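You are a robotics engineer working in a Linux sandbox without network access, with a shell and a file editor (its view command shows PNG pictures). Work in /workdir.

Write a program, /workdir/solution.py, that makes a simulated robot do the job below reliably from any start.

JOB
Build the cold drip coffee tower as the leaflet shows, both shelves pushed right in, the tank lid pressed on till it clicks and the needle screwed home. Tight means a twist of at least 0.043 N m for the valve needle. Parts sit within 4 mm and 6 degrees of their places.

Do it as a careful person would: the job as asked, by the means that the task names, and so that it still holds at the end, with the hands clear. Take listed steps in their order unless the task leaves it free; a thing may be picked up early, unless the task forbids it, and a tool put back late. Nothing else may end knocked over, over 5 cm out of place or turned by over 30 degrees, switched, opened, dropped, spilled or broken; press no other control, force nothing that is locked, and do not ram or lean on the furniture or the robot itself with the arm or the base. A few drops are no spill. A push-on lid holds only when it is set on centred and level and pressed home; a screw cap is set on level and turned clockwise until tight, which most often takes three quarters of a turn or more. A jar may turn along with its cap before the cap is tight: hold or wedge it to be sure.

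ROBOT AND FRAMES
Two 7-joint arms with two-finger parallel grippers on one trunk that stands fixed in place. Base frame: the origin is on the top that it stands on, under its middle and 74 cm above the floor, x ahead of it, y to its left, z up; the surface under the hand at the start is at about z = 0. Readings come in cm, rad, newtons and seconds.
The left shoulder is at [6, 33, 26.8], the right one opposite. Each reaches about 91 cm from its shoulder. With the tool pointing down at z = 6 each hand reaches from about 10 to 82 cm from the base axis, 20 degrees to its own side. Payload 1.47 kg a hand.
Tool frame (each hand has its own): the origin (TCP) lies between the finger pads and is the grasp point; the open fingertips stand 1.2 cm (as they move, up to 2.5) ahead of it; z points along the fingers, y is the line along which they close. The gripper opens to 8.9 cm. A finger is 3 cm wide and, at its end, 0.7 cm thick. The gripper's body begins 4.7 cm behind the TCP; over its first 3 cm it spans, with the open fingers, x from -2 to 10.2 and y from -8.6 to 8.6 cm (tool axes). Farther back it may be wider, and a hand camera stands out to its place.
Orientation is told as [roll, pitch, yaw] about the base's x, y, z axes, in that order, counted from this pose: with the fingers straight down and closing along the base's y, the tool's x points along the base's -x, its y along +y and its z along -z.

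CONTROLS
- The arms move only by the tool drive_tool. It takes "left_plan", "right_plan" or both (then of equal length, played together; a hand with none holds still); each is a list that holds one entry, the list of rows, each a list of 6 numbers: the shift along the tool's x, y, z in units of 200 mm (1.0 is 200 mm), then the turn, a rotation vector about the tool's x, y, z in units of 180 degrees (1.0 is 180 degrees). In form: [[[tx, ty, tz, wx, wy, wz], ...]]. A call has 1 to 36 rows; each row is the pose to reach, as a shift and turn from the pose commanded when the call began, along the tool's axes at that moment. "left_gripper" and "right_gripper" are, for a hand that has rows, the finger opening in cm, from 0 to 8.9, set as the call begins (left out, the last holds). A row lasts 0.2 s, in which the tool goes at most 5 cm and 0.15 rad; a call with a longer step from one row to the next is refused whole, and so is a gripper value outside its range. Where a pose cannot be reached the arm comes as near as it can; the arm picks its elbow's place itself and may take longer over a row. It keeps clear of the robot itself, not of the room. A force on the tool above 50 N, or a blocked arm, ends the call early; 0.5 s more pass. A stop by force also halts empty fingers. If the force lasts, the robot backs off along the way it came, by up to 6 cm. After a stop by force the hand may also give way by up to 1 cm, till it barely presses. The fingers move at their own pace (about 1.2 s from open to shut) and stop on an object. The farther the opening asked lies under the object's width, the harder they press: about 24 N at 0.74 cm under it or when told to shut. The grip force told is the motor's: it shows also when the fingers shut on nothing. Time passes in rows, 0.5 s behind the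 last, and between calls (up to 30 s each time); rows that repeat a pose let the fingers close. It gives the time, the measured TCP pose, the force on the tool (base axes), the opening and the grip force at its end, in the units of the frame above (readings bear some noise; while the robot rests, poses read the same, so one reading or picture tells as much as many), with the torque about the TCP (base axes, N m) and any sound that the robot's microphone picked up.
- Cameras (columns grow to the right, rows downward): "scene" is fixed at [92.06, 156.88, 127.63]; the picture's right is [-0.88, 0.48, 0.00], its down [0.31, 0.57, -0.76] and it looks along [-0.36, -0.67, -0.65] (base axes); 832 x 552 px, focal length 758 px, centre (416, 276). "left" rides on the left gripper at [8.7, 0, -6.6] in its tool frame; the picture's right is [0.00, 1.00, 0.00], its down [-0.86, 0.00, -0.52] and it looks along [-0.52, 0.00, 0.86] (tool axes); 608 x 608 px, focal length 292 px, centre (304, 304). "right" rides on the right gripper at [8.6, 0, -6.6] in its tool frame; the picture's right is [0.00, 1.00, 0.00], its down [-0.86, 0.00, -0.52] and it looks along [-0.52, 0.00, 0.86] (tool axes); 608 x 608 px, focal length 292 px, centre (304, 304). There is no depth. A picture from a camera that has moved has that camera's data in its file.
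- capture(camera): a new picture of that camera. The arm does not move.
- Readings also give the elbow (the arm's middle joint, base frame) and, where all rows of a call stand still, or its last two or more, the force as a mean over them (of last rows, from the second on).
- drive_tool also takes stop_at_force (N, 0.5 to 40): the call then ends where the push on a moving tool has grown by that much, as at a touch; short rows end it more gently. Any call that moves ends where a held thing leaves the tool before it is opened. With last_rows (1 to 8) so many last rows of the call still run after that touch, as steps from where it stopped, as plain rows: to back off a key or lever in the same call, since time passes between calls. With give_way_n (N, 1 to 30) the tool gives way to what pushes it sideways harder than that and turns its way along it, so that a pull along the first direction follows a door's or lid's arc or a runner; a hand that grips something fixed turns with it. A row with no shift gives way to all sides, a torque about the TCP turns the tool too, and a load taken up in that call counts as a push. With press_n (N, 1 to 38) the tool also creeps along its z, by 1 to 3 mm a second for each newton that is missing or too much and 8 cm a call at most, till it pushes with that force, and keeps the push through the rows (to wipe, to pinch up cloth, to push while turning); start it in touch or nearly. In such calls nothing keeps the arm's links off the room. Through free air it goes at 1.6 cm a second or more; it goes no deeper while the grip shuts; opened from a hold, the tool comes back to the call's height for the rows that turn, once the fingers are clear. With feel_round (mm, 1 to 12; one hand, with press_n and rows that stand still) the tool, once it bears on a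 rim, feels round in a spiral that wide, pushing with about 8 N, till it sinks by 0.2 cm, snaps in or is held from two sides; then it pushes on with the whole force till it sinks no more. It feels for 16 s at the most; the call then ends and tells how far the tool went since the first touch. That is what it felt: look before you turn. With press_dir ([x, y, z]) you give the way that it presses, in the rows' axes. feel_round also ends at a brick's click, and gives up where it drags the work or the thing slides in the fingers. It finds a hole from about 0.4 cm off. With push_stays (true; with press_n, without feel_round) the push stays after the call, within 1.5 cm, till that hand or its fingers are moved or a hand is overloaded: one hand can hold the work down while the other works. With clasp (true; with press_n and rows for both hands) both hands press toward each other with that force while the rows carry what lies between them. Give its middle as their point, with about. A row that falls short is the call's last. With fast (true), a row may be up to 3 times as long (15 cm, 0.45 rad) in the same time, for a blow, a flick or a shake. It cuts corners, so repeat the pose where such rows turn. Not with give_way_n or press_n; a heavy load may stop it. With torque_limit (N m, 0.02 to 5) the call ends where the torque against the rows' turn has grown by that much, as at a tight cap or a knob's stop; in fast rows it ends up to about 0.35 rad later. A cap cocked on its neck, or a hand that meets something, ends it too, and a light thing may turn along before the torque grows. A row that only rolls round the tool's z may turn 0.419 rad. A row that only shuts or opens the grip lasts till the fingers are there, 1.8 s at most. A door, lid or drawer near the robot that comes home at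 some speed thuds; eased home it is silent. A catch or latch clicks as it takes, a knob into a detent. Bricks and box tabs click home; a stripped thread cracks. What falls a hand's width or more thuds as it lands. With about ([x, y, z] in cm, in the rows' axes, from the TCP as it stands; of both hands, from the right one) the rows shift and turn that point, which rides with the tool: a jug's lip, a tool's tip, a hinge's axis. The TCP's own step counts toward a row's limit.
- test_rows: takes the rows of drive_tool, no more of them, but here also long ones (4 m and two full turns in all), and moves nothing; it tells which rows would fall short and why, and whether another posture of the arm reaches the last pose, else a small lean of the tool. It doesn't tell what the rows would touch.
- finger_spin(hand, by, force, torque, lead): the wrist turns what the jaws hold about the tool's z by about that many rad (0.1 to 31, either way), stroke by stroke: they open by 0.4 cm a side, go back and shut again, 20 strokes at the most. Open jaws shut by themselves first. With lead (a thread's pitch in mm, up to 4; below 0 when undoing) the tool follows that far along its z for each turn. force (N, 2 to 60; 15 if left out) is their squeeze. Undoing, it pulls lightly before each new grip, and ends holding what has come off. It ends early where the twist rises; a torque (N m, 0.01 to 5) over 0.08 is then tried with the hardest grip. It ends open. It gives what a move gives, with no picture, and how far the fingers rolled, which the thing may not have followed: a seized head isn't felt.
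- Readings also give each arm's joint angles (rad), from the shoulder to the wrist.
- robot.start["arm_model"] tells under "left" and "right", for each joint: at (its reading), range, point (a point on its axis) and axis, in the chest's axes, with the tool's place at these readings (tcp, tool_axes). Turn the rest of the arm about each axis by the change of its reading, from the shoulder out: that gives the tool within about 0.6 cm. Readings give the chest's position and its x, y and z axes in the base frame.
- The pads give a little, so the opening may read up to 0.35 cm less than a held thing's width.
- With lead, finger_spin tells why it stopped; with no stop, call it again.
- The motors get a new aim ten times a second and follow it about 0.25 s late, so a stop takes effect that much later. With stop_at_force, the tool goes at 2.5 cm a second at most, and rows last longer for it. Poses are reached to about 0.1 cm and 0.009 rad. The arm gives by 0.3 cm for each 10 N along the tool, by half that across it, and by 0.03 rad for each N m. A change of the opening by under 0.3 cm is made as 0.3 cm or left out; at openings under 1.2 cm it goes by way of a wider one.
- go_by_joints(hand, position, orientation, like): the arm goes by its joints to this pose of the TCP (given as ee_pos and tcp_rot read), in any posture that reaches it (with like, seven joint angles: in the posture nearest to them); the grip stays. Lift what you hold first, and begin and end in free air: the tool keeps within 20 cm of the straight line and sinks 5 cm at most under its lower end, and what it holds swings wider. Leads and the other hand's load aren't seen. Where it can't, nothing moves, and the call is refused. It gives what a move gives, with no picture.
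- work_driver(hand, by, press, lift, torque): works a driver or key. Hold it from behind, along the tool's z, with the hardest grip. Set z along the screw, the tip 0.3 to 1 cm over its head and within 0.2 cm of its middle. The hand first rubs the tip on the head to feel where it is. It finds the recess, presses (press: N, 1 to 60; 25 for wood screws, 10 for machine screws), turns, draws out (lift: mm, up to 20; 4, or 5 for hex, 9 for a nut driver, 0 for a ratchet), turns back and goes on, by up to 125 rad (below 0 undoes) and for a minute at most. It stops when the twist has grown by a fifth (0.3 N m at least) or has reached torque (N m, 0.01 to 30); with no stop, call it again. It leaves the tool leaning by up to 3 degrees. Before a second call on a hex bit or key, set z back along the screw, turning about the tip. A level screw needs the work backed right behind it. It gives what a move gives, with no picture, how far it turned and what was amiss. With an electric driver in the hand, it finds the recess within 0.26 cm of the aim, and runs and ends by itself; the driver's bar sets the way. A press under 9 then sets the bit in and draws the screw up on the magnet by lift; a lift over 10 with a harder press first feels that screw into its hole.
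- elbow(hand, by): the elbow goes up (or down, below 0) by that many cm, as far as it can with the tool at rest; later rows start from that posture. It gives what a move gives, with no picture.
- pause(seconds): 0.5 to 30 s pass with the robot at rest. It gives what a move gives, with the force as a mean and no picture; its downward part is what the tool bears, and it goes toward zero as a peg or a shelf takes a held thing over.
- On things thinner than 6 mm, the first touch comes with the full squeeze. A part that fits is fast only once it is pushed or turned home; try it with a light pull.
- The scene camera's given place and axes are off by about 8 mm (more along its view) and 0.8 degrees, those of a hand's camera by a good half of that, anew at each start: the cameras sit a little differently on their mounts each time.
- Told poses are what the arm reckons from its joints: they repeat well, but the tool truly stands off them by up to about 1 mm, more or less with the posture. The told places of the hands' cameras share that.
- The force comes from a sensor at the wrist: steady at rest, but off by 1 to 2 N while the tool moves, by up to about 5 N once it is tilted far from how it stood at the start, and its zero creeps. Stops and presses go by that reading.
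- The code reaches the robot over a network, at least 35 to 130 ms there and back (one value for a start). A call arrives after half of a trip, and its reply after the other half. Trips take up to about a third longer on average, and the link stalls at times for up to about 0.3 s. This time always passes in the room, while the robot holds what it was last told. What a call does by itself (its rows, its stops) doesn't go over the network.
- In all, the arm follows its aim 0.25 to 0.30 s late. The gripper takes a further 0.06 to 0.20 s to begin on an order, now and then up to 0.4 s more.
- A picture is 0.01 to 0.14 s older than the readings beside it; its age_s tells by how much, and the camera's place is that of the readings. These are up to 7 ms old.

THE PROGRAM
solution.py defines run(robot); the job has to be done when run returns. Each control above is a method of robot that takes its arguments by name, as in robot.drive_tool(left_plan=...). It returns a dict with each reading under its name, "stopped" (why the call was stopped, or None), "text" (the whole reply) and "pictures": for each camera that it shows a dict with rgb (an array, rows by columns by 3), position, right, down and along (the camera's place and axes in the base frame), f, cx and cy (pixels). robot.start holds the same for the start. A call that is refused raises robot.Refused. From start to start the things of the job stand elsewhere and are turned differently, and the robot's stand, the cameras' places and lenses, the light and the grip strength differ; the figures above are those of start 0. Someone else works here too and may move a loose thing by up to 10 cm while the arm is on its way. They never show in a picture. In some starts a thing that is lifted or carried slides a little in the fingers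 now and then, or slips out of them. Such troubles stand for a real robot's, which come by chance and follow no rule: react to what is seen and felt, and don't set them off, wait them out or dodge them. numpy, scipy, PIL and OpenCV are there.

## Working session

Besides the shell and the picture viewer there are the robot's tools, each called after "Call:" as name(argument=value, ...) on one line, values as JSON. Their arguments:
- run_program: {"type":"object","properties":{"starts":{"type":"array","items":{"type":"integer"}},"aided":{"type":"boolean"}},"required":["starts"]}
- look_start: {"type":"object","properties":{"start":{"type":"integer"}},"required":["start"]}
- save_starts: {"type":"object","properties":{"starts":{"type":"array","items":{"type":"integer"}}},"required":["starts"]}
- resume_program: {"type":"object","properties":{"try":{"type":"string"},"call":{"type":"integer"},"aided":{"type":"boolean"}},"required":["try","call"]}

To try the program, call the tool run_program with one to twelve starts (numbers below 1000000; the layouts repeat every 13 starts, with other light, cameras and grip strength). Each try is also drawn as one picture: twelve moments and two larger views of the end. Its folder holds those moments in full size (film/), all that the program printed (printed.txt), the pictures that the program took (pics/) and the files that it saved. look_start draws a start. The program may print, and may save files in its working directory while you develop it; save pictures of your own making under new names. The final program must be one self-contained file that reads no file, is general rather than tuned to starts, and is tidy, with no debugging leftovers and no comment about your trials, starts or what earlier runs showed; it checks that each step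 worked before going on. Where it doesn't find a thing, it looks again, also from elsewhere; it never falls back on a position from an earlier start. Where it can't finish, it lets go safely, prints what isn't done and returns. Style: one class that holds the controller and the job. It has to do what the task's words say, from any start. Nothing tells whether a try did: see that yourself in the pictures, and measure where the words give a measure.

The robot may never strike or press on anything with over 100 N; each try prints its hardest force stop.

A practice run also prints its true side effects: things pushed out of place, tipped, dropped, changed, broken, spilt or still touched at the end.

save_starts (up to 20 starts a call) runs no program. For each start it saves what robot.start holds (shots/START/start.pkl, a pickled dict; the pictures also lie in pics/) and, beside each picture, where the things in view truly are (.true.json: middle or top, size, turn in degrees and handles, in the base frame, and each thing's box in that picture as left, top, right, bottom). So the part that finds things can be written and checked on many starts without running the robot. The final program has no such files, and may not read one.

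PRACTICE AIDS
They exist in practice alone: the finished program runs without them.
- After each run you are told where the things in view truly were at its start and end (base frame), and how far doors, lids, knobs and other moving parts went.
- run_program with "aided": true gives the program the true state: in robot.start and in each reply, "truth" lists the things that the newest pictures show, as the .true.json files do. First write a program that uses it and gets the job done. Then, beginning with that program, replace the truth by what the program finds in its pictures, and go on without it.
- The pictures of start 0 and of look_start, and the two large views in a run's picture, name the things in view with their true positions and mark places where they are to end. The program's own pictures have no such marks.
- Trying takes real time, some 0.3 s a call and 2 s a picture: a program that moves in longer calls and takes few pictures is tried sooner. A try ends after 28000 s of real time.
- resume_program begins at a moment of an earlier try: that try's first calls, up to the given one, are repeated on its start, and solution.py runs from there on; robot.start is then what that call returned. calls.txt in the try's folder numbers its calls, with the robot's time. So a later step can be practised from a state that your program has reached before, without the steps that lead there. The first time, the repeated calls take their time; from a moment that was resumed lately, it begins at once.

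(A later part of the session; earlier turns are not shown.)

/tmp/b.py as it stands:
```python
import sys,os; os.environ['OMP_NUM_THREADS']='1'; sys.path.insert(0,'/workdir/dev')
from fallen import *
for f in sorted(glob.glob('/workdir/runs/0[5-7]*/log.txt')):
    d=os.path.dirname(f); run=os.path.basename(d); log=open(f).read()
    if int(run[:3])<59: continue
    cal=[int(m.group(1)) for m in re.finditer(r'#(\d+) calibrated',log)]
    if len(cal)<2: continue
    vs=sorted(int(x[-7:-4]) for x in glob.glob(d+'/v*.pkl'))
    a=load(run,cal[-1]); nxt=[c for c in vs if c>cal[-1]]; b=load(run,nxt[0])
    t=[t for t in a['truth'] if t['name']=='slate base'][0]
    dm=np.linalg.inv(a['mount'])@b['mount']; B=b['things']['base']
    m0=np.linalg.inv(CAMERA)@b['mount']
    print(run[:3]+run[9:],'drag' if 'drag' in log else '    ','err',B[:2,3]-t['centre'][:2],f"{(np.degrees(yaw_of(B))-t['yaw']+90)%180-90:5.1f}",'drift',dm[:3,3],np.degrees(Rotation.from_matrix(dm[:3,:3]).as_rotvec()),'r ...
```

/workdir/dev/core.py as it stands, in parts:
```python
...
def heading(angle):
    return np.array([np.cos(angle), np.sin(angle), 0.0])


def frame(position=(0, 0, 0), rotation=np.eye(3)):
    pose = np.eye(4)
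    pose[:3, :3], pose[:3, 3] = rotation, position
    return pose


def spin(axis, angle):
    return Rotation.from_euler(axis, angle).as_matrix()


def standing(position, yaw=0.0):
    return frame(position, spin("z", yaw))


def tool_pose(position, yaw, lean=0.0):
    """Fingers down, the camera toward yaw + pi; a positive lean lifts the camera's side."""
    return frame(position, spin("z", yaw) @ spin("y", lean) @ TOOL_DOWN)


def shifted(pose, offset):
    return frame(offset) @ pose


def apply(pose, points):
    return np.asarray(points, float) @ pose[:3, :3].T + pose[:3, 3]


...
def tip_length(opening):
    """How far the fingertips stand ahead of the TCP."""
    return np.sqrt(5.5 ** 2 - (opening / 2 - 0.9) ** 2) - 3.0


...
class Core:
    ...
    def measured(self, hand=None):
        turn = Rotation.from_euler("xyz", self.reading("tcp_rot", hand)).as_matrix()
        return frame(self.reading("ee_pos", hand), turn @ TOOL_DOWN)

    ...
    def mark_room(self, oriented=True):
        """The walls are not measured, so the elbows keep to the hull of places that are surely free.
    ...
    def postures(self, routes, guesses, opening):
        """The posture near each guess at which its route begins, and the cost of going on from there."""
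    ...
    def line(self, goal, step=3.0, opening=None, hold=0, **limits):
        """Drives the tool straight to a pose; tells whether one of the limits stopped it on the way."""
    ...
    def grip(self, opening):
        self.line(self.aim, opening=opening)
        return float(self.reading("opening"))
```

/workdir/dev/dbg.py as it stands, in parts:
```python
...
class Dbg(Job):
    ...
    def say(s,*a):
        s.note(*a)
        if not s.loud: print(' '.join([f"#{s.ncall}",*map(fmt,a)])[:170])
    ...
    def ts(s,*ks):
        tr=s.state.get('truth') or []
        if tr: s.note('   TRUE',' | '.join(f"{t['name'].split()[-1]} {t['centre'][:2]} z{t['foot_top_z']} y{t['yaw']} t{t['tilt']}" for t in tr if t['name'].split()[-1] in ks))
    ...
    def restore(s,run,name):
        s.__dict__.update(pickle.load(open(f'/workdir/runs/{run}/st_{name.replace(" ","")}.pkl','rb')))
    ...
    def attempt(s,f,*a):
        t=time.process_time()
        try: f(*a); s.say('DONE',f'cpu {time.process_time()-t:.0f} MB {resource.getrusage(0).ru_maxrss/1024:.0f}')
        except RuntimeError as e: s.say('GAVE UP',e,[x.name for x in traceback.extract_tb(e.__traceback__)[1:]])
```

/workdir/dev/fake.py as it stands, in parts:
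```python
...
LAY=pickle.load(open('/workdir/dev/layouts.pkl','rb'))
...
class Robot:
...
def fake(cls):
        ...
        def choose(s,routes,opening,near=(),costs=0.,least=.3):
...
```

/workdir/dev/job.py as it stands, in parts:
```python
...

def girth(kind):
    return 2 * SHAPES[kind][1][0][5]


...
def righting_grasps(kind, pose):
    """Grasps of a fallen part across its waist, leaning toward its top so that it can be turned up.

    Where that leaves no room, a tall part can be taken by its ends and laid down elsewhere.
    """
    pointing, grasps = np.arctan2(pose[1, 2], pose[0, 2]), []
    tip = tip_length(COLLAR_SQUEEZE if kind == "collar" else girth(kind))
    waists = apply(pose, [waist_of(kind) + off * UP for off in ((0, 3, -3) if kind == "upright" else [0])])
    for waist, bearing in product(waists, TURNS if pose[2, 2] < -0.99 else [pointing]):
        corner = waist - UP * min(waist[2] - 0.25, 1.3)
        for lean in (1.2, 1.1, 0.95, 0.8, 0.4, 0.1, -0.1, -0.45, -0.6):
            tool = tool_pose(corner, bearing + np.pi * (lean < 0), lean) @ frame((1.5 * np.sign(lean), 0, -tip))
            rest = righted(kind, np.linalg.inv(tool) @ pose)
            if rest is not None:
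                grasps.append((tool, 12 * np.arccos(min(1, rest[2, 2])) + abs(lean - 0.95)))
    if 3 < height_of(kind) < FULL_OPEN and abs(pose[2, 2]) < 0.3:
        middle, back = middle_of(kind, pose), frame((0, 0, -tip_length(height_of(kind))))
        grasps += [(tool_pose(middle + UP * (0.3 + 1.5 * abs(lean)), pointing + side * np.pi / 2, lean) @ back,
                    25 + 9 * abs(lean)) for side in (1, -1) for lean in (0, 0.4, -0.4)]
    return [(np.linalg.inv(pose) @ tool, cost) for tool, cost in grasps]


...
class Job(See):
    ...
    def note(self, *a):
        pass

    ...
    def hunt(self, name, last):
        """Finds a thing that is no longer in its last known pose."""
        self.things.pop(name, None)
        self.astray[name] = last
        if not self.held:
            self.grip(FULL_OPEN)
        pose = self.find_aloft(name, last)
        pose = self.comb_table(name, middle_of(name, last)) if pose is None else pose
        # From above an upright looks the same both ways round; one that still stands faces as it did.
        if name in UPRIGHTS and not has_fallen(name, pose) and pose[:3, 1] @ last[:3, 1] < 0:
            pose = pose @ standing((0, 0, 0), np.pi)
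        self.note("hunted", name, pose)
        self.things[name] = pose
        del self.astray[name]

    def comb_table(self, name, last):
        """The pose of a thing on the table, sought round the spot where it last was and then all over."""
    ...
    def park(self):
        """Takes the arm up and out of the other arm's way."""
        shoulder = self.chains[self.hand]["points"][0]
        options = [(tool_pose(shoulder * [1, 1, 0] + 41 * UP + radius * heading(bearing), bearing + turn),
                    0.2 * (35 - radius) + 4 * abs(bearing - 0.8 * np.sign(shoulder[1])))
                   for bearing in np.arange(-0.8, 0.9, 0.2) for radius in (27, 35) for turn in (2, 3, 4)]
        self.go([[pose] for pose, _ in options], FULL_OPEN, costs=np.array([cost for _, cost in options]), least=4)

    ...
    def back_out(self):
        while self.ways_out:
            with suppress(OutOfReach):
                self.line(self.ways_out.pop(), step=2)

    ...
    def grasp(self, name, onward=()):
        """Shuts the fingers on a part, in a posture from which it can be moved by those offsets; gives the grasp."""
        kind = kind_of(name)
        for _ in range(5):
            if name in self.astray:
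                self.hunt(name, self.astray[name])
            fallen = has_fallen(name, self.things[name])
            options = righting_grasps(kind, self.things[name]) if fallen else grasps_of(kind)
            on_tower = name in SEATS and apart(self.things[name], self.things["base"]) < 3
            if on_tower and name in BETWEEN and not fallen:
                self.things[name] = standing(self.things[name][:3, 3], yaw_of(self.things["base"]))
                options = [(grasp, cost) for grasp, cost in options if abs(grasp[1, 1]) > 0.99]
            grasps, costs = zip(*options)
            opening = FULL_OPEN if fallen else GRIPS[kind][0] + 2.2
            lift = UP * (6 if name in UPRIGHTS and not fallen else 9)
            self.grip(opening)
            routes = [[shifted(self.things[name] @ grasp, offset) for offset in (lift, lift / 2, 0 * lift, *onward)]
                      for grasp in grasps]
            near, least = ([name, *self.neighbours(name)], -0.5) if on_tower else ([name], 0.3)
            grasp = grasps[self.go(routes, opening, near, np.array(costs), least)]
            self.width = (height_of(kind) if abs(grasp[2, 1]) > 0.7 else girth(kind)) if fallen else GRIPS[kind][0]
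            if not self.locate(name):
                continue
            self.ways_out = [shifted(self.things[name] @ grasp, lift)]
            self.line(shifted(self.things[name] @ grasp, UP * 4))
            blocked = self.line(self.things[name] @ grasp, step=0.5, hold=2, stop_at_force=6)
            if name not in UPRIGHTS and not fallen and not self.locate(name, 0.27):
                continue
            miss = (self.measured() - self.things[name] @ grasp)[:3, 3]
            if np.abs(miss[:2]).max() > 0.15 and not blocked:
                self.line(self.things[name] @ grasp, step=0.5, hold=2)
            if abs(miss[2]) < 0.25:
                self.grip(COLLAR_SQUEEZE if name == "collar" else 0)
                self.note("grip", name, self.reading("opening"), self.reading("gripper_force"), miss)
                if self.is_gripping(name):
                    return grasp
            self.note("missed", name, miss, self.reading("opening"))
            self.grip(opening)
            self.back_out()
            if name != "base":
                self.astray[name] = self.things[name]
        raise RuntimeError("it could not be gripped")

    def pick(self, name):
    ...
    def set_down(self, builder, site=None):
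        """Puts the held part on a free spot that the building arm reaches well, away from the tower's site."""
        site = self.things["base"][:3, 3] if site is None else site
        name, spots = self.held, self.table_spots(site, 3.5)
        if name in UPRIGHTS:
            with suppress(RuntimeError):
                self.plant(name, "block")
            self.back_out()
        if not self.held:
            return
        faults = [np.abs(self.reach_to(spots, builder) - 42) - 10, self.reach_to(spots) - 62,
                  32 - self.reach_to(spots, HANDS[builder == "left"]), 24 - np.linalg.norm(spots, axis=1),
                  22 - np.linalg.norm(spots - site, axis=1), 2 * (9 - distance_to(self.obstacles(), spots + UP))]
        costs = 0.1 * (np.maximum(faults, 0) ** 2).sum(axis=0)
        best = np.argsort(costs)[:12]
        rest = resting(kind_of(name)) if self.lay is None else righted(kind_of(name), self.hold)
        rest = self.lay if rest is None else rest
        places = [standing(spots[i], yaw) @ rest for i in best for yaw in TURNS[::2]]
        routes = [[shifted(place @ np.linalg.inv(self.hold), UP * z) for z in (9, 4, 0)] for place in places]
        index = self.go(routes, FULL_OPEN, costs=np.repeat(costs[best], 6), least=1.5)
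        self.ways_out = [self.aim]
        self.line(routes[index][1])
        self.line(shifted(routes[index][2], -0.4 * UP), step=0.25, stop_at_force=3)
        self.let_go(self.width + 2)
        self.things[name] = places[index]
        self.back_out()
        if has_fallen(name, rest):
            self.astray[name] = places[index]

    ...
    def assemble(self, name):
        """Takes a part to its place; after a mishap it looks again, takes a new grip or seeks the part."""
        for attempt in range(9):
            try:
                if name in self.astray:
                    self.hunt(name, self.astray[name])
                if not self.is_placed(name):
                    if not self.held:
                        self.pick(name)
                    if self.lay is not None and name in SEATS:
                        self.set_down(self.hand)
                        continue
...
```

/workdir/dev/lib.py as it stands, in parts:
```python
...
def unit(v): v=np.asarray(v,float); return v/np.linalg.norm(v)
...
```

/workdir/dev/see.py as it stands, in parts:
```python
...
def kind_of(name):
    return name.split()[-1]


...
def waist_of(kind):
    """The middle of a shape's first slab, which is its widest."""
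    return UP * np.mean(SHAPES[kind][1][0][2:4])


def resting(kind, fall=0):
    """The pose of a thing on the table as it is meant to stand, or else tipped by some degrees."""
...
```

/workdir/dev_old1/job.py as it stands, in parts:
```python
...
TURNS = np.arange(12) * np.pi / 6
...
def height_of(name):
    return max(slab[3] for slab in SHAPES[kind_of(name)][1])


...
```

Call:
run_program(starts=[149,107,146,156,142,145], aided=true)

```text
start 149: the program ran to its end; ended at 874 s after 600 calls; force stops 0; side effects: none; picture: runs/073_start149/film.png
truly, at the start (base frame, cm): slate base middle [22.2, -23.7, 1.3], turned -84.0 degrees; slotted upright middle [28.3, 10.7, 12.8], turned -61.0 degrees; slotted shelf middle [4.4, -18.2, 0.5], turned -86.0 degrees; slotted upright middle [31.0, 5.9, 12.8], turned -61.0 degrees; slotted shelf middle [11.3, 19.2, 0.5], turned -149.0 degrees; coffee carafe middle [4.1, -58.2, 3.6], turned 19.0 degrees; funnel ring middle [38.8, -24.6, 0.9], turned 72.0 degrees; rubber collar middle [18.8, -39.2, 0.9], turned 96.0 degrees; brew glass middle [33.8, -58.9, 3.1], turned 10.0 degrees; coffee basket middle [37.0, -44.0, 2.0], turned 46.0 degrees; shower plate middle [0.0, -46.4, 1.2], turned -73.0 degrees; drip nozzle middle [16.5, -48.1, 1.2], turned 74.0 degrees; water tank middle [21.5, -63.1, 3.6], turned 31.0 degrees; tank lid middle [18.7, -73.5, 0.8], turned 151.0 degrees; valve needle middle [16.1, 4.0, 0.8], turned -83.0 degrees; parts block middle [31.0, 5.9, 2.3], turned -61.0 degrees
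truly, at the end (base frame, cm): slate base middle [28.2, -14.8, 1.3], turned -84.0 degrees; slotted upright middle [28.3, 10.7, 12.8], turned -61.0 degrees; slotted shelf middle [4.4, -18.2, 0.5], turned -86.0 degrees; slotted upright middle [31.0, 5.9, 12.8], turned -61.0 degrees; slotted shelf middle [11.3, 19.2, 0.5], turned -149.0 degrees; coffee carafe middle [28.2, -14.7, 4.4], turned 115.0 degrees; funnel ring middle [38.6, -32.3, 0.9], turned 69.0 degrees; rubber collar middle [18.8, -39.2, 0.9], turned 96.0 degrees; brew glass middle [33.8, -58.9, 3.1], turned 10.0 degrees; coffee basket middle [37.0, -44.0, 2.0], turned 46.0 degrees; shower plate middle [0.0, -46.4, 1.2], turned -73.0 degrees; drip nozzle middle [16.5, -48.1, 1.2], turned 74.0 degrees; water tank middle [21.5, -63.1, 3.6], turned 31.0 degrees; tank lid middle [18.7, -73.5, 0.8], turned 151.0 degrees; valve needle middle [16.1, 4.0, 0.8], turned -83.0 degrees; leaflet middle [56.4, -40.7, 13.3], turned -95.0 degrees
#0 SLIPS {'second upright': 'carry', 'carafe': 'lift'}
#114 INJECT carafe [4.13 -58.10 5.87 y0.0 t0.0]
#115 LOST carafe [4.23 -58.62 6.41 y0.0 t0.1]
#115 carafe: it slipped out of the fingers
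#162 LOST carafe [25.44 -52.63 11.86 y24.1 t89.9]
#163 CALL drive_tool it slipped out of the fingers
#163 carafe: it slipped out of the fingers
#295 ring: it does not go in
#325 ring: it does not go in
#369 ring: it does not go in
#399 ring: it does not go in
#443 ring: it does not go in
#473 ring: it does not go in
#517 ring: it does not go in
#547 ring: it does not go in
#591 ring: it does not go in
#593 Not finished: the ring is not in its place. Parts not in place: ring, first upright, second upright, lower shelf, collar, glass, basket, plate, upper shelf, nozzle, 
#600 DONE cpu 72 MB 364

start 107: the program ran to its end; ended at 1186 s after 663 calls; force stops 0; side effects: none; picture: runs/073_start107/film.png
truly, at the start (base frame, cm): slate base middle [24.1, 24.6, 1.3], turned 40.0 degrees; slotted upright middle [19.3, -3.9, 12.8], turned 69.0 degrees; slotted shelf middle [48.3, 13.9, 0.5], turned 8.0 degrees; slotted upright middle [21.3, 1.2, 12.8], turned 69.0 degrees; slotted shelf middle [35.2, -16.5, 0.5], turned 163.0 degrees; coffee carafe middle [30.4, 43.7, 3.6], turned -33.0 degrees; funnel ring middle [46.8, 40.3, 0.9], turned 170.0 degrees; rubber collar middle [40.2, 56.0, 0.9], turned -9.0 degrees; brew glass middle [53.5, 51.8, 3.1], turned -137.0 degrees; coffee basket middle [25.1, 54.3, 2.0], turned -32.0 degrees; shower plate middle [42.5, 23.9, 1.2], turned 1.0 degrees; drip nozzle middle [40.3, 64.4, 1.2], turned -174.0 degrees; water tank middle [27.5, 65.5, 3.6], turned -89.0 degrees; tank lid middle [54.9, 64.6, 0.8], turned -177.0 degrees; valve needle middle [20.4, 41.7, 0.8], turned 144.0 degrees; parts block middle [21.3, 1.2, 2.3], turned 69.0 degrees
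truly, at the end (base frame, cm): slate base middle [39.1, 29.2, 1.3], turned 41.0 degrees; slotted upright middle [35.1, 25.8, 13.2], turned 40.0 degrees; slotted shelf middle [40.1, 28.0, 22.7], turned 40.0 degrees; slotted upright middle [43.1, 32.6, 13.2], turned 40.0 degrees; slotted shelf middle [40.2, 28.0, 11.1], turned 41.0 degrees; coffee carafe middle [39.1, 29.3, 4.4], turned -83.0 degrees; funnel ring middle [39.1, 29.3, 8.2], turned -150.0 degrees; rubber collar middle [39.1, 29.3, 11.7], turned -61.0 degrees; brew glass middle [39.1, 29.2, 14.0], turned -116.0 degrees; coffee basket middle [39.1, 29.2, 16.1], turned -81.0 degrees; shower plate middle [39.1, 29.1, 18.7], turned 41.0 degrees; drip nozzle middle [39.1, 29.3, 23.2], turned 43.0 degrees; water tank middle [39.0, 29.3, 26.8], turned -29.0 degrees; tank lid middle [39.1, 29.3, 30.7], turned -118.0 degrees; valve needle middle [39.1, 29.3, 28.8], turned 64.0 degrees; leaflet middle [3.8, 64.3, 13.3], turned 83.0 degrees
#0 SLIPS {'glass': 'carry', 'first upright': 'lift'}
#176 INJECT first upright [21.15 1.21 6.22 y69.0 t0.1]
#177 LOST first upright [20.84 1.52 6.70 y69.0 t0.1]
#177 first upright: it slipped out of the fingers
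#299 INJECT glass [53.00 47.96 13.94 y-48.6 t0.3]
#300 !! drive_tool heard: thud
#300 LOST glass [53.20 48.52 14.45 y-48.5 t0.3]
#300 glass: it slipped out of the fingers
#661 The tower is built.
#663 DONE cpu 106 MB 342

start 146: the program ran to its end; ended at 1185 s after 741 calls; force stops 0; side effects: none; picture: runs/073_start146/film.png
truly, at the start (base frame, cm): slate base middle [24.1, 24.6, 1.3], turned 40.0 degrees; slotted upright middle [19.3, -3.9, 12.8], turned 69.0 degrees; slotted shelf middle [48.3, 13.9, 0.5], turned 8.0 degrees; slotted upright middle [21.3, 1.2, 12.8], turned 69.0 degrees; slotted shelf middle [35.2, -16.5, 0.5], turned 163.0 degrees; coffee carafe middle [30.4, 43.7, 3.6], turned -33.0 degrees; funnel ring middle [46.8, 40.3, 0.9], turned 170.0 degrees; rubber collar middle [40.2, 56.0, 0.9], turned -9.0 degrees; brew glass middle [53.5, 51.8, 3.1], turned -137.0 degrees; coffee basket middle [25.1, 54.2, 2.0], turned -32.0 degrees; shower plate middle [42.5, 23.9, 1.2], turned 1.0 degrees; drip nozzle middle [40.3, 64.4, 1.2], turned -174.0 degrees; water tank middle [27.5, 65.5, 3.6], turned -89.0 degrees; tank lid middle [54.9, 64.6, 0.8], turned -177.0 degrees; valve needle middle [20.4, 41.7, 0.8], turned 144.0 degrees; parts block middle [21.3, 1.2, 2.3], turned 69.0 degrees
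truly, at the end (base frame, cm): slate base middle [38.9, 29.0, 1.3], turned 40.0 degrees; slotted upright middle [34.9, 25.6, 13.2], turned 41.0 degrees; slotted shelf middle [39.9, 27.8, 22.7], turned 40.0 degrees; slotted upright middle [42.9, 32.4, 13.2], turned 40.0 degrees; slotted shelf middle [39.9, 27.8, 11.1], turned 40.0 degrees; coffee carafe middle [38.9, 29.1, 4.4], turned -83.0 degrees; funnel ring middle [38.9, 29.1, 8.2], turned 180.0 degrees; rubber collar middle [38.8, 29.0, 11.7], turned -88.0 degrees; brew glass middle [38.7, 29.1, 14.0], turned -157.0 degrees; coffee basket middle [38.7, 29.1, 16.1], turned -81.0 degrees; shower plate middle [38.7, 29.0, 18.7], turned 41.0 degrees; drip nozzle middle [38.9, 29.0, 23.2], turned 46.0 degrees; water tank middle [38.8, 28.9, 26.8], turned -139.0 degrees; tank lid middle [38.8, 28.9, 30.6], turned -121.0 degrees; valve needle middle [16.1, 30.8, 0.8], turned 16.0 degrees; leaflet middle [3.9, 64.3, 13.3], turned 83.0 degrees
#0 SLIPS {'lid': 'carry', 'needle': 'lift'}
#440 INJECT lid [49.21 42.03 28.45 y-33.0 t3.2]
#441 !! drive_tool heard: thud
#441 LOST lid [49.04 41.65 28.98 y-33.0 t3.2]
#441 lid: it slipped out of the fingers
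#519 INJECT needle [22.28 45.45 7.33 y63.4 t81.9]
#520 LOST needle [22.76 45.31 7.81 y63.4 t82.0]
#520 needle: it slipped out of the fingers
#548 !! drive_tool left hand out of reach, approached as far as the arm can: row 1 (row 1: the arm would meet the robot's body; short by 0.3 cm and 0.0 rad)
#548 needle: the tool fell short of its pose 
#555 needle: no free posture reaches there
#561 !! drive_tool left hand out of reach, approached as far as the arm can: row 2 (row 2: the arm would meet the robot's body; short by 2.7 cm and 0.0 rad)
#561 needle: the tool fell short of its pose 
#590 !! drive_tool left hand out of reach, approached as far as the arm can: row 1 (row 1: the arm would meet the robot's body; short by 0.8 cm and 0.0 rad)
#590 needle: the tool fell short of its pose 
#605 needle: no free posture reaches there
#620 !! drive_tool left hand out of reach, approached as far as the arm can: row 1 (row 1: the arm would meet the robot's body; short by 0.8 cm and 0.0 rad)
#620 needle: the tool fell short of its pose 
#656 !! drive_tool left hand out of reach, approached as far as the arm can: row 1 (row 1: the arm would meet the robot's body; short by 0.3 cm and 0.0 rad)
#656 needle: the tool fell short of its pose 
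#664 needle: no free posture reaches there
#677 !! drive_tool left hand out of reach, approached as far as the arm can: row 1 (row 1: the arm would meet the robot's body; short by 0.9 cm and 0.0 rad)
#677 needle: the tool fell short of its pose 
#706 !! drive_tool left hand out of reach, approached as far as the arm can: row 1 (row 1: the arm would meet the robot's body; short by 0.3 cm and 0.0 rad)
#706 needle: the tool fell short of its pose 
#713 needle: no free posture reaches there
#729 !! drive_tool left hand out of reach, approached as far as the arm can: row 1 (row 1: the arm would meet the robot's body; short by 0.8 cm and 0.0 rad)
#729 needle: the tool fell short of its pose 
#730 Not finished: the needle is not in its place. Parts not in place: needle.
#741 DONE cpu 182 MB 360

start 156: the program ran to its end; ended at 1250 s after 710 calls; force stops 0; side effects: none; picture: runs/073_start156/film.png
truly, at the start (base frame, cm): slate base middle [20.0, 25.8, 1.3], turned -92.0 degrees; slotted upright middle [28.9, 1.5, 12.8], turned 91.0 degrees; slotted shelf middle [48.6, 20.1, 0.5], turned -153.0 degrees; slotted upright middle [28.8, 7.0, 12.8], turned 91.0 degrees; slotted shelf middle [40.4, -15.5, 0.5], turned 134.0 degrees; coffee carafe middle [35.1, 24.4, 3.6], turned 93.0 degrees; funnel ring middle [33.9, 42.3, 0.9], turned -41.0 degrees; rubber collar middle [56.6, 40.7, 0.9], turned 6.0 degrees; brew glass middle [26.7, 70.5, 3.1], turned -81.0 degrees; coffee basket middle [30.4, 55.8, 2.0], turned 59.0 degrees; shower plate middle [43.4, 39.7, 1.2], turned -79.0 degrees; drip nozzle middle [46.0, 47.5, 1.2], turned 154.0 degrees; water tank middle [46.4, 72.7, 3.6], turned 1.0 degrees; tank lid middle [49.7, 60.0, 0.8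], turned -100.0 degrees; valve needle middle [11.7, 11.0, 0.8], turned -144.0 degrees; parts block middle [28.8, 7.0, 2.3], turned 91.0 degrees
truly, at the end (base frame, cm): slate base middle [35.2, 28.9, 1.3], turned -90.0 degrees; slotted upright middle [35.2, 23.6, 13.2], turned 90.0 degrees; slotted shelf middle [36.8, 28.9, 11.1], turned 90.0 degrees; slotted upright middle [35.2, 34.1, 13.2], turned 90.0 degrees; slotted shelf middle [36.8, 28.8, 22.7], turned 90.0 degrees; coffee carafe middle [35.2, 28.9, 4.4], turned 123.0 degrees; funnel ring middle [35.2, 28.9, 8.2], turned -38.0 degrees; rubber collar middle [35.1, 28.9, 11.7], turned -56.0 degrees; brew glass middle [35.1, 28.8, 14.0], turned -171.0 degrees; coffee basket middle [35.2, 28.8, 16.1], turned -33.0 degrees; shower plate middle [35.2, 28.9, 18.7], turned -50.0 degrees; drip nozzle middle [35.3, 28.8, 23.2], turned 97.0 degrees; water tank middle [35.3, 28.8, 26.8], turned 132.0 degrees; tank lid middle [35.3, 28.8, 30.6], turned 27.0 degrees; valve needle middle [35.3, 28.8, 28.7], turned 110.0 degrees; leaflet middle [3.4, 63.4, 13.3], turned 97.0 degrees
#0 SLIPS {'ring': 'lift', 'nozzle': 'lift'}
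#164 INJECT ring [33.99 42.34 4.85 y-0.0 t0.0]
#165 LOST ring [33.82 42.84 5.37 y-0.0 t0.0]
#165 ring: it slipped out of the fingers
#445 INJECT nozzle [46.02 47.44 5.75 y-0.0 t0.0]
#446 LOST nozzle [45.69 47.70 6.16 y-0.0 t0.0]
#446 nozzle: it slipped out of the fingers
#708 The tower is built.
#710 DONE cpu 97 MB 356

start 142: the program ran to its end; ended at 1100 s after 656 calls; force stops 0; side effects: none; picture: runs/073_start142/film.png
truly, at the start (base frame, cm): slate base middle [38.3, 18.9, 1.3], turned -142.0 degrees; slotted upright middle [8.8, 9.6, 12.8], turned 13.0 degrees; slotted shelf middle [38.5, -4.4, 0.5], turned -40.0 degrees; slotted upright middle [14.1, 10.8, 12.8], turned 13.0 degrees; slotted shelf middle [18.7, -11.0, 0.5], turned 44.0 degrees; coffee carafe middle [52.2, 14.4, 3.6], turned 121.0 degrees; funnel ring middle [50.2, 3.4, 0.9], turned 147.0 degrees; rubber collar middle [66.3, 11.2, 0.9], turned -42.0 degrees; brew glass middle [51.0, 30.7, 3.1], turned 149.0 degrees; coffee basket middle [61.6, 20.8, 2.0], turned 138.0 degrees; shower plate middle [54.7, 43.7, 1.2], turned 173.0 degrees; drip nozzle middle [78.9, 34.0, 1.2], turned 44.0 degrees; water tank middle [62.4, 47.8, 3.6], turned 39.0 degrees; tank lid middle [71.6, 42.0, 0.8], turned -139.0 degrees; valve needle middle [25.0, 2.1, 0.8], turned -66.0 degrees; leaflet middle [29.4, 56.6, 13.3], turned 58.0 degrees
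truly, at the end (base frame, cm): slate base middle [38.3, 18.9, 1.3], turned -142.0 degrees; slotted upright middle [34.2, 15.7, 13.2], turned 38.0 degrees; slotted shelf middle [39.3, 17.7, 11.1], turned 38.0 degrees; slotted upright middle [42.4, 22.1, 13.2], turned 38.0 degrees; slotted shelf middle [39.3, 17.6, 22.7], turned 38.0 degrees; coffee carafe middle [38.3, 18.9, 4.4], turned 129.0 degrees; funnel ring middle [38.3, 18.9, 8.2], turned -175.0 degrees; rubber collar middle [38.2, 18.9, 11.7], turned -92.0 degrees; brew glass middle [38.3, 18.9, 14.0], turned -83.0 degrees; coffee basket middle [38.4, 18.8, 16.1], turned 142.0 degrees; shower plate middle [38.3, 18.8, 18.7], turned 18.0 degrees; drip nozzle middle [38.3, 19.0, 23.2], turned -99.0 degrees; water tank middle [38.3, 19.0, 26.8], turned -65.0 degrees; tank lid middle [38.3, 19.0, 30.6], turned 145.0 degrees; valve needle middle [38.3, 19.0, 28.7], turned -156.0 degrees; leaflet middle [29.4, 56.6, 13.3], turned 58.0 degrees
#0 SLIPS {'plate': 'carry', 'upper shelf': 'carry'}
#231 collar: it does not go in
#246 LOST collar [38.20 18.90 11.95 y-51.9 t0.2]
#247 CALL drive_tool it slipped out of the fingers
#247 collar: it slipped out of the fingers
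#324 INJECT plate [51.01 31.10 22.12 y-12.9 t0.2]
#325 !! drive_tool heard: thud
#325 LOST plate [50.62 31.39 22.63 y-12.9 t0.2]
#325 plate: it slipped out of the fingers
#368 INJECT upper shelf [20.84 -8.76 10.27 y42.9 t0.1]
#369 LOST upper shelf [20.59 -8.29 10.77 y42.9 t0.1]
#369 upper shelf: it slipped out of the fingers
#654 The tower is built.
#656 DONE cpu 85 MB 395

start 145: the program ran to its end; ended at 386 s after 204 calls; force stops 0; side effects: none; picture: runs/073_start145/film.png
truly, at the start (base frame, cm): slate base middle [30.6, 20.1, 1.3], turned 2.0 degrees; slotted upright middle [29.4, -2.9, 12.8], turned 110.0 degrees; slotted shelf middle [49.6, 17.3, 0.5], turned 8.0 degrees; slotted upright middle [27.6, 2.3, 12.8], turned 110.0 degrees; slotted shelf middle [51.4, -6.6, 0.5], turned 118.0 degrees; coffee carafe middle [39.0, 75.4, 3.6], turned 79.0 degrees; funnel ring middle [39.4, 47.5, 0.9], turned 169.0 degrees; rubber collar middle [51.3, 42.2, 0.9], turned 56.0 degrees; brew glass middle [47.1, 30.3, 3.1], turned 164.0 degrees; coffee basket middle [26.7, 33.0, 2.0], turned -71.0 degrees; shower plate middle [41.1, 39.5, 1.2], turned -30.0 degrees; drip nozzle middle [55.6, 30.1, 1.2], turned -18.0 degrees; water tank middle [30.2, 58.6, 3.6], turned 75.0 degrees; tank lid middle [52.7, 65.9, 0.8], turned -63.0 degrees; valve needle middle [36.5, 30.6, 0.8], turned 2.0 degrees; parts block middle [27.6, 2.3, 2.3], turned 110.0 degrees
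truly, at the end (base frame, cm): slate base middle [30.6, 20.1, 1.3], turned 2.0 degrees; slotted upright middle [29.4, -2.9, 12.8], turned 110.0 degrees; slotted shelf middle [49.6, 17.3, 0.5], turned 8.0 degrees; slotted upright middle [16.9, 14.7, 0.6], turned -3.0 degrees; slotted shelf middle [51.4, -6.6, 0.5], turned 118.0 degrees; coffee carafe middle [30.7, 20.2, 4.4], turned -9.0 degrees; funnel ring middle [30.7, 20.2, 8.2], turned 110.0 degrees; rubber collar middle [51.3, 42.2, 0.9], turned 56.0 degrees; brew glass middle [47.1, 30.3, 3.1], turned 164.0 degrees; coffee basket middle [26.7, 33.0, 2.0], turned -71.0 degrees; shower plate middle [41.1, 39.5, 1.2], turned -30.0 degrees; drip nozzle middle [55.6, 30.1, 1.2], turned -18.0 degrees; water tank middle [30.2, 58.6, 3.6], turned 75.0 degrees; tank lid middle [52.7, 65.9, 0.8], turned -63.0 degrees; valve needle middle [36.5, 30.6, 0.8], turned 2.0 degrees; leaflet middle [11.0, 64.6, 13.3], turned 84.0 degrees
#0 SLIPS {'needle': 'carry', 'first upright': 'carry'}
#131 INJECT first upright [30.05 4.31 7.72 y99.1 t0.0]
#132 LOST first upright [30.29 3.89 8.24 y99.1 t0.1]
#132 first upright: it slipped out of the fingers
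#148 first upright: there is no room for the hand
#154 first upright: there is no room for the hand
#155 first upright: there is no room for the hand
#165 first upright: there is no room for the hand
#170 first upright: there is no room for the hand
#171 first upright: there is no room for the hand
#181 first upright: there is no room for the hand
#186 first upright: there is no room for the hand
#187 first upright: there is no room for the hand
#197 first upright: there is no room for the hand
#202 first upright: there is no room for the hand
#203 first upright: there is no room for the hand
#203 Not finished: the first upright is not in its place. Parts not in place: first upright, second upright, lower shelf, collar, glass, basket, plate, upper shelf, nozzl
#204 DONE cpu 116 MB 379
```

```bash
cd /workdir; sed -i "s/if int(run\[:3\])<59/if int(run[:3])<73/" /tmp/b.py; python3 /tmp/b.py; grep -n "hunted\|TRUE" runs/073_start145/log.txt | tail -4 | cut -c1-200; grep -n "hunted\|TRUE car\|grip car\|SAVED" runs/073_start149/log.txt | head -14 | cut -c1-160; grep -n "hunted\|TRUE nee" runs/073_start146/log.txt | tail -3 | cut -c1-160; sed -n '520,562p' runs/073_start146/calls.txt | awk '{printf "%s%s ",$1,substr($4,1,1)}'
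```

```text
073107 drag err [ 0.05 -0.02]  -0.5 drift [0.   0.05 0.07] [ 0.03 -0.05  0.05] roll -0.54
073142      err [-0.04 -0.06]   0.3 drift [-0.08  0.08 -0.02] [ 0.06  0.05 -0.01] roll -0.32
073145      err [ 0.05 -0.08]  -0.3 drift [-0.03  0.1   0.05] [ 0.08  0.02 -0.01] roll 0.62
073146 drag err [ 0.   -0.02]   0.2 drift [-0.04 -0.05  0.02] [-0.1   0.05  0.03] roll 0.02
073149 drag err [-0.08  0.04]   0.4 drift [ 0.04  0.08 -0.08] [ 0.11 -0.01 -0.09] roll 0.01
073156 drag err [ 0.13 -0.05]   0.3 drift [-0.03  0.21  0.15] [ 0.18  0.07 -0.07] roll 0.09
75:#180 hunted first upright [15.13 2.44 0.08 y-141.7 t87.6]
76:#180    TRUE upright [29.4, -2.9] z[0.6, 25.1] y110.0 t0 | upright [16.9, 14.7] z[0.0, 1.2] y-3.0 t90
82:#196 hunted first upright [15.08 2.38 0.12 y-140.8 t87.7]
83:#196    TRUE upright [29.4, -2.9] z[0.6, 25.1] y110.0 t0 | upright [16.9, 14.7] z[0.0, 1.2] y-3.0 t90
34:#101 SAVED carafe 162.60
37:#112 grip carafe 5.68 27.6 [ 0.07  0.02 -0.03]
43:#126 hunted carafe [0.51 -62.46 2.88 y-135.0 t90.0]
44:#126    TRUE carafe [-2.1, -65.0] z[-1.0, 6.8] y-45.0 t90
46:#137 grip carafe 5.75 27.0 [-0.04  0.02 -0.04]
49:#154 hunted carafe [25.60 -52.67 2.88 y59.3 t90.0]
50:#154    TRUE carafe [27.4, -49.6] z[-0.7, 6.5] y-31.0 t90
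52:#161 grip carafe 5.73 27.5 [-0.    0.04 -0.02]
59:#173 hunted carafe [27.12 -47.81 2.88 y-119.2 t90.0]
60:#173    TRUE carafe [25.4, -51.0] z[-0.3, 6.1] y151.0 t90
62:#179 grip carafe 5.75 27.1 [-0.01 -0.01  0.01]
65:#195 hunted carafe [29.69 -46.65 2.88 y-118.9 t90.0]
66:#195    TRUE carafe [28.0, -49.9] z[-0.6, 6.3] y151.0 t90
68:#205 grip carafe 5.68 27.6 [-0.03  0.04  0.01]
263:#645    TRUE needle [16.1, 30.8] z[-1.2, 2.8] y16.0 t82
273:#695 hunted needle [14.47 26.94 0.21 y-112.8 t81.9]
274:#695    TRUE needle [16.1, 30.8] z[-1.2, 2.8] y16.0 t82
520d 521d 522d 523g 524g 525g 526g 527g 528g 529g 530g 531g 532c 533g 534g 535g 536g 537g 538g 539c 540d 541g 542g 543g 544g 545g 546g 547c 548d 549d 550g 551g 552g 553g 554d 555g 556d 557g 558g 559g 560c 561d 562d 
```

View /workdir/runs/073_start145/film.png

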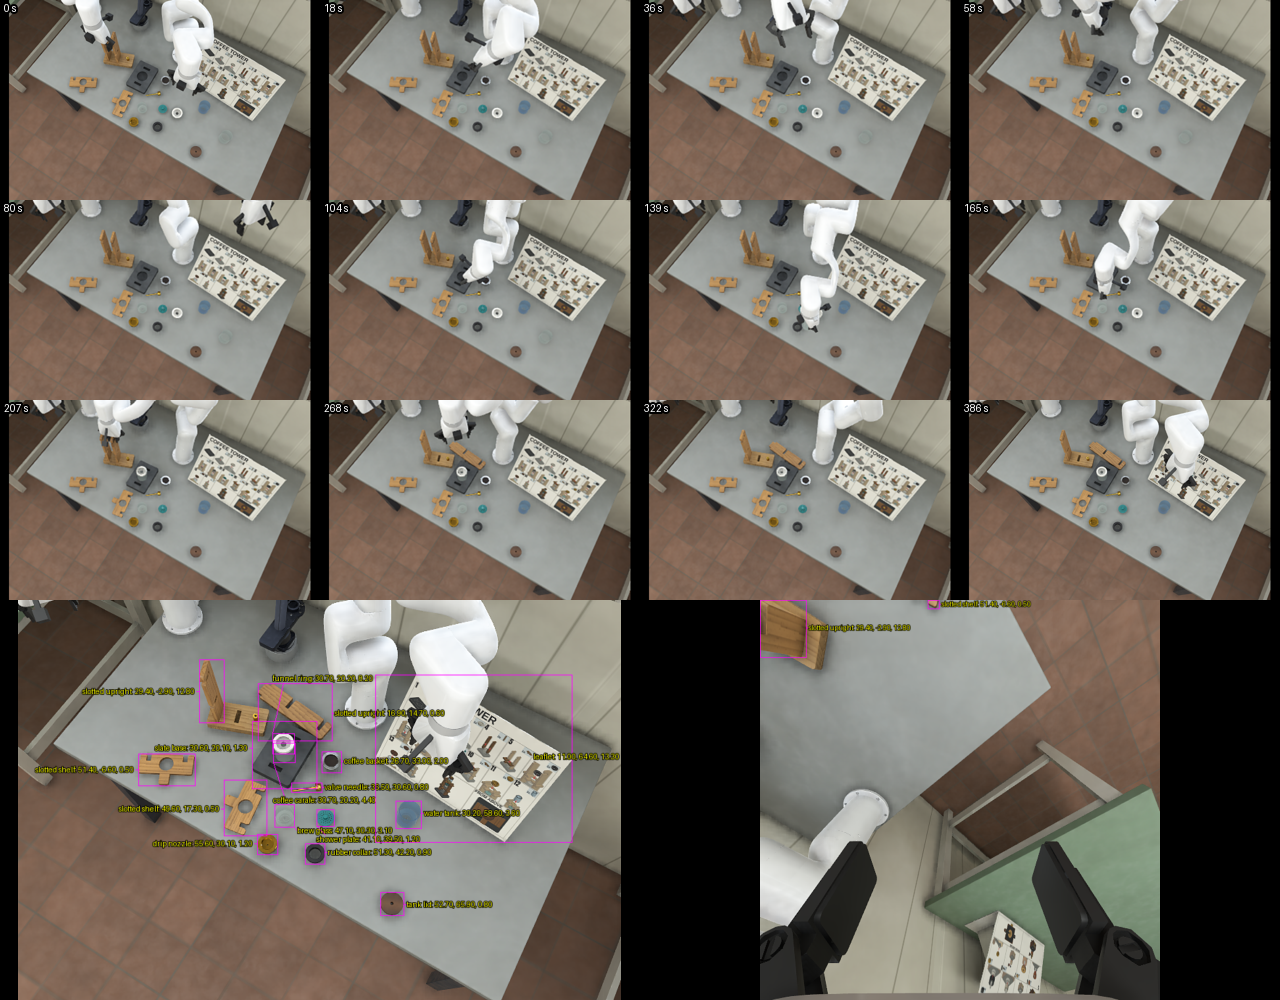

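```bash
cd /workdir; cat > /tmp/c.py <<'E'
import sys,os; os.environ['OMP_NUM_THREADS']='1'; sys.path.insert(0,'/workdir/dev')
from fake import *
s=fake(Job)(2); s.now=''; s.things=dict(LAY[2]); s.things={k:v for k,v in s.things.items() if k in('leaflet','tank','lid')}; s.mark_room()
s.hand='right'; s.park(); s.hand='left'; ax=s.chains['left']['points'][0]*[1,1,0]
for r in (33,42,52):
    out=[]
    for h in range(0,360,30):
        P=standing(ax+r*heading(-.1),-.1+np.radians(h))@resting('carafe',90); s.things['carafe']=P
        opts=[(g,c) for g,c in righting_grasps('carafe',P) if c<5]
        routes=np.array([[shifted(P@g,UP*z) for z in (9,4.5,0)] for g,c in opts])
        try: i,q=s.choose(routes,8.9,['carafe'],np.array([c for g,c in opts])); out.append(f"{h}:{s.postures(routes[i][None],q[None],8.9)[1][0]:.0f}")
        except RuntimeError: out.append(f"{h}:X")
    print(r,*out)
E
python3 /tmp/c.py
```

```text
33 0:1 30:2 60:1 90:2 120:2 150:3 180:9 210:5 240:2 270:1 300:1 330:2
42 0:X 30:X 60:2 90:2 120:2 150:3 180:4 210:2 240:1 270:2 300:2 330:X
52 0:X 30:X 60:X 90:X 120:X 150:X 180:X 210:X 240:X 270:X 300:X 330:X
```

```bash
cd /workdir; cp -r dev dev_old8; python3 - <<'E'
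def edit(p,pairs):
    s=open(p).read()
    for old,new in pairs:
        assert s.count(old)==1,(s.count(old),old)
        s=s.replace(old,new)
    open(p,'w').write(s)
edit('dev/job.py',[
('''def girth(kind):
''','''def upended(name, pose):
    return pose @ frame(UP * height_of(name), spin("y", np.pi))


def girth(kind):
'''),
('''    waists = apply(pose, [waist_of(kind) + off * UP for off in ((0, 3, -3) if kind == "upright" else [0])])
    for waist, bearing in product(waists, TURNS if pose[2, 2] < -0.99 else [pointing]):
        corner''','''    offsets = range(-12, 7, 3) if kind == "upright" else [0]
    for offset, bearing in product(offsets, TURNS if pose[2, 2] < -0.99 else [pointing]):
        waist = apply(pose, waist_of(kind) + offset * UP)
        corner'''),
('''abs(lean - 0.95)))
''','''abs(lean - 0.95) + 0.1 * offset ** 2))
'''),
('''            pose = pose @ standing((0, 0, 0), np.pi)
        self.note("hunted", name, pose)
''','''            pose = pose @ standing((0, 0, 0), np.pi)
        # The carafe's ends look alike, so it is taken to point as it did.
        if name == "carafe" and pose[:3, 2] @ last[:3, 2] < -0.5:
            pose = upended(name, pose)
        self.note("hunted", name, pose)
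'''),
('''        kind = kind_of(name)
        for _ in range(5):
''','''        kind, balked = kind_of(name), []
        for _ in range(5):
'''),
('''            grasps, costs = zip(*options)
''','''            grasps = [grasp for grasp, _ in options]
            costs = [cost + 20 * any(np.allclose(grasp, other, atol=0.05) for other in balked) for grasp, cost in options]
'''),
('''            self.line(shifted(self.things[name] @ grasp, UP * 4))
            blocked = self.line(self.things[name] @ grasp, step=0.5, hold=2, stop_at_force=6)
''','''            try:
                self.line(shifted(self.things[name] @ grasp, UP * 4))
                blocked = self.line(self.things[name] @ grasp, step=0.5, hold=2, stop_at_force=6)
            except OutOfReach:
                balked.append(grasp)
                self.back_out()
                continue
'''),
('''        raise RuntimeError("it could not be gripped")
''','''        raise (OutOfReach if balked else RuntimeError)("it could not be gripped")

    def sound_carafe(self):
        """Feels with the shut fingers whether a standing carafe is open at the top, and notes which way up it is."""
        pose = self.things["carafe"]
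        if abs(pose[2, 2]) < 0.9:
            return
        self.grip(0)
        top = apply(pose, UP * height_of("carafe") * (pose[2, 2] > 0))
        touches = [tool_pose(top + UP * tip_length(0), yaw) for yaw in TURNS]
        touch = touches[self.go([[shifted(at, 5 * UP), shifted(at, -UP)] for at in touches], 0, ["carafe"])]
        self.ways_out = [self.aim]
        self.line(shifted(touch, UP))
        closed = self.line(shifted(touch, -UP), step=0.15, stop_at_force=3)
        self.note("sounded", closed, self.measured()[2, 3] - touch[2, 3])
        self.back_out()
        if closed == (pose[2, 2] > 0):
            self.things["carafe"] = upended("carafe", pose)
'''),
('''        index = self.go(routes, FULL_OPEN, costs=np.repeat(costs[best], 6), least=1.5)
''','''        # A part that is left lying is easiest to take up again if it lies crosswise to the arm.
        shoulder = self.chains[builder]["points"][0, :2]
        lengthwise = np.abs([place[:2, 2] @ unit(place[:2, 3] - shoulder) for place in places])
        index = self.go(routes, FULL_OPEN, costs=np.repeat(costs[best], 6) + 5 * lengthwise, least=1.5)
'''),
('''        for attempt in range(9):
''','''        for attempt in range(12):
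'''),
('''                    if not self.held:
                        self.pick(name)
''','''                    if not self.held:
                        if name == "carafe" and attempt:
                            self.sound_carafe()
                        self.pick(name)
'''),
])
E
cat > solution.py <<'E'
import sys
sys.path.insert(0,'/workdir/dev')
from dbg import *
CASES={'073_start145':('first upright',132),'073_start146':('needle',520),'073_start149':('carafe',115)}
def run(robot):
    s=Dbg(robot); aims=dict(s.aims)
    run,(name,call)=min(CASES.items(),key=lambda c:abs(float(open(f'/workdir/runs/{c[0]}/calls.txt').read().split('\n')[c[1][1]-1].split()[1])-s.state['time']))
    s.restore(run,name); s.aims=aims; s.ncall=call; s.say(run,name)
    last=s.things.pop(name); s.astray[name]=shifted(last,(s.measured()-last)[:3,3]*[1,1,0])
    s.attempt(s.assemble,name); s.ts(kind_of(name))
    if name=='carafe': s.attempt(s.assemble,'ring')
E
```

```text
(no output)
```

Call:
resume_program(try="runs/073_start145", call=132, aided=true)

```text
start 145: the program ran to its end; ended at 416 s after 103 calls; force stops 0; side effects: none; picture: runs/074_start145/film.png
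truly, at the start (base frame, cm): slate base middle [30.6, 20.1, 1.3], turned 2.0 degrees; slotted upright middle [29.4, -2.9, 12.8], turned 110.0 degrees; slotted shelf middle [49.6, 17.3, 0.5], turned 8.0 degrees; slotted upright middle [27.6, 2.3, 12.8], turned 110.0 degrees; slotted shelf middle [51.4, -6.6, 0.5], turned 118.0 degrees; coffee carafe middle [39.0, 75.4, 3.6], turned 79.0 degrees; funnel ring middle [39.4, 47.5, 0.9], turned 169.0 degrees; rubber collar middle [51.3, 42.2, 0.9], turned 56.0 degrees; brew glass middle [47.1, 30.3, 3.1], turned 164.0 degrees; coffee basket middle [26.7, 33.0, 2.0], turned -71.0 degrees; shower plate middle [41.1, 39.5, 1.2], turned -30.0 degrees; drip nozzle middle [55.6, 30.1, 1.2], turned -18.0 degrees; water tank middle [30.2, 58.6, 3.6], turned 75.0 degrees; tank lid middle [52.7, 65.9, 0.8], turned -63.0 degrees; valve needle middle [36.5, 30.6, 0.8], turned 2.0 degrees; parts block middle [27.6, 2.3, 2.3], turned 110.0 degrees
truly, at the end (base frame, cm): slate base middle [30.6, 20.1, 1.3], turned 2.0 degrees; slotted upright middle [29.4, -2.9, 12.8], turned 110.0 degrees; slotted shelf middle [49.6, 17.3, 0.5], turned 8.0 degrees; slotted upright middle [35.8, 20.3, 13.2], turned 3.0 degrees; slotted shelf middle [51.4, -6.6, 0.5], turned 118.0 degrees; rubber collar middle [51.3, 42.2, 0.9], turned 56.0 degrees; brew glass middle [47.1, 30.3, 3.1], turned 164.0 degrees; coffee basket middle [26.7, 33.0, 2.0], turned -71.0 degrees; shower plate middle [41.1, 39.5, 1.2], turned -30.0 degrees; drip nozzle middle [55.6, 30.1, 1.2], turned -18.0 degrees; water tank middle [30.2, 58.6, 3.6], turned 75.0 degrees; tank lid middle [52.7, 65.9, 0.8], turned -63.0 degrees; valve needle middle [36.5, 30.6, 0.8],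 turned 2.0 degrees; parts block middle [27.5, 2.3, 2.3], turned 110.0 degrees
#132 073_start145 first upright
#221 first upright: it does not go in
#235 DONE cpu 68 MB 274
```

Call:
resume_program(try="runs/073_start149", call=115, aided=true)

```text
start 149: the program ran to its end; ended at 1064 s after 495 calls; force stops 0; side effects: none; picture: runs/075_start149/film.png
truly, at the start (base frame, cm): slate base middle [22.2, -23.7, 1.3], turned -84.0 degrees; slotted upright middle [28.3, 10.7, 12.8], turned -61.0 degrees; slotted shelf middle [4.4, -18.2, 0.5], turned -86.0 degrees; slotted upright middle [31.0, 5.9, 12.8], turned -61.0 degrees; slotted shelf middle [11.3, 19.2, 0.5], turned -149.0 degrees; coffee carafe middle [4.1, -58.2, 3.6], turned 19.0 degrees; funnel ring middle [38.8, -24.6, 0.9], turned 72.0 degrees; rubber collar middle [18.8, -39.2, 0.9], turned 96.0 degrees; brew glass middle [33.8, -58.9, 3.1], turned 10.0 degrees; coffee basket middle [37.0, -44.0, 2.0], turned 46.0 degrees; shower plate middle [0.0, -46.4, 1.2], turned -73.0 degrees; drip nozzle middle [16.5, -48.1, 1.2], turned 74.0 degrees; water tank middle [21.5, -63.1, 3.6], turned 31.0 degrees; tank lid middle [18.7, -73.5, 0.8], turned 151.0 degrees; valve needle middle [16.1, 4.0, 0.8], turned -83.0 degrees; parts block middle [31.0, 5.9, 2.3], turned -61.0 degrees
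truly, at the end (base frame, cm): slate base middle [28.2, -14.8, 1.3], turned -84.0 degrees; slotted upright middle [28.3, 10.7, 12.8], turned -61.0 degrees; slotted shelf middle [4.4, -18.2, 0.5], turned -86.0 degrees; slotted upright middle [31.0, 5.9, 12.8], turned -61.0 degrees; slotted shelf middle [11.3, 19.2, 0.5], turned -149.0 degrees; coffee carafe middle [28.0, -49.9, 2.9], turned -30.0 degrees; funnel ring middle [38.7, -32.2, 0.9], turned 9.0 degrees; rubber collar middle [18.8, -39.2, 0.9], turned 96.0 degrees; brew glass middle [33.8, -58.9, 3.1], turned 10.0 degrees; coffee basket middle [37.0, -44.0, 2.0], turned 46.0 degrees; shower plate middle [0.0, -46.4, 1.2], turned -73.0 degrees; drip nozzle middle [16.5, -48.1, 1.2], turned 74.0 degrees; water tank middle [21.5, -63.1, 3.6], turned 31.0 degrees; tank lid middle [18.7, -73.5, 0.8], turned 151.0 degrees; valve needle middle [16.1, 4.0, 0.8], turned -83.0 degrees; leaflet middle [56.4, -40.7, 13.3], turned -95.0 degrees
#115 073_start149 carafe
#173 LOST carafe [29.95 -46.83 11.89 y-94.3 t89.8]
#174 CALL drive_tool it slipped out of the fingers
#174 carafe: it slipped out of the fingers
#436 GAVE UP the carafe is not in its place ['assemble', 'assemble']
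#446 ring: there is no room for the hand
#460 ring: there is no room for the hand
#474 ring: there is no room for the hand
#486 LOST ring [38.57 -32.23 1.80 y-60.0 t0.1]
#487 CALL drive_tool it slipped out of the fingers
#487 ring: it slipped out of the fingers
#507 ring: there is no room for the hand
#521 ring: there is no room for the hand
#535 ring: there is no room for the hand
#549 ring: there is no room for the hand
#563 ring: there is no room for the hand
#577 ring: there is no room for the hand
#591 ring: there is no room for the hand
#605 ring: there is no room for the hand
#610 GAVE UP the ring is not in its place ['assemble', 'assemble']
```

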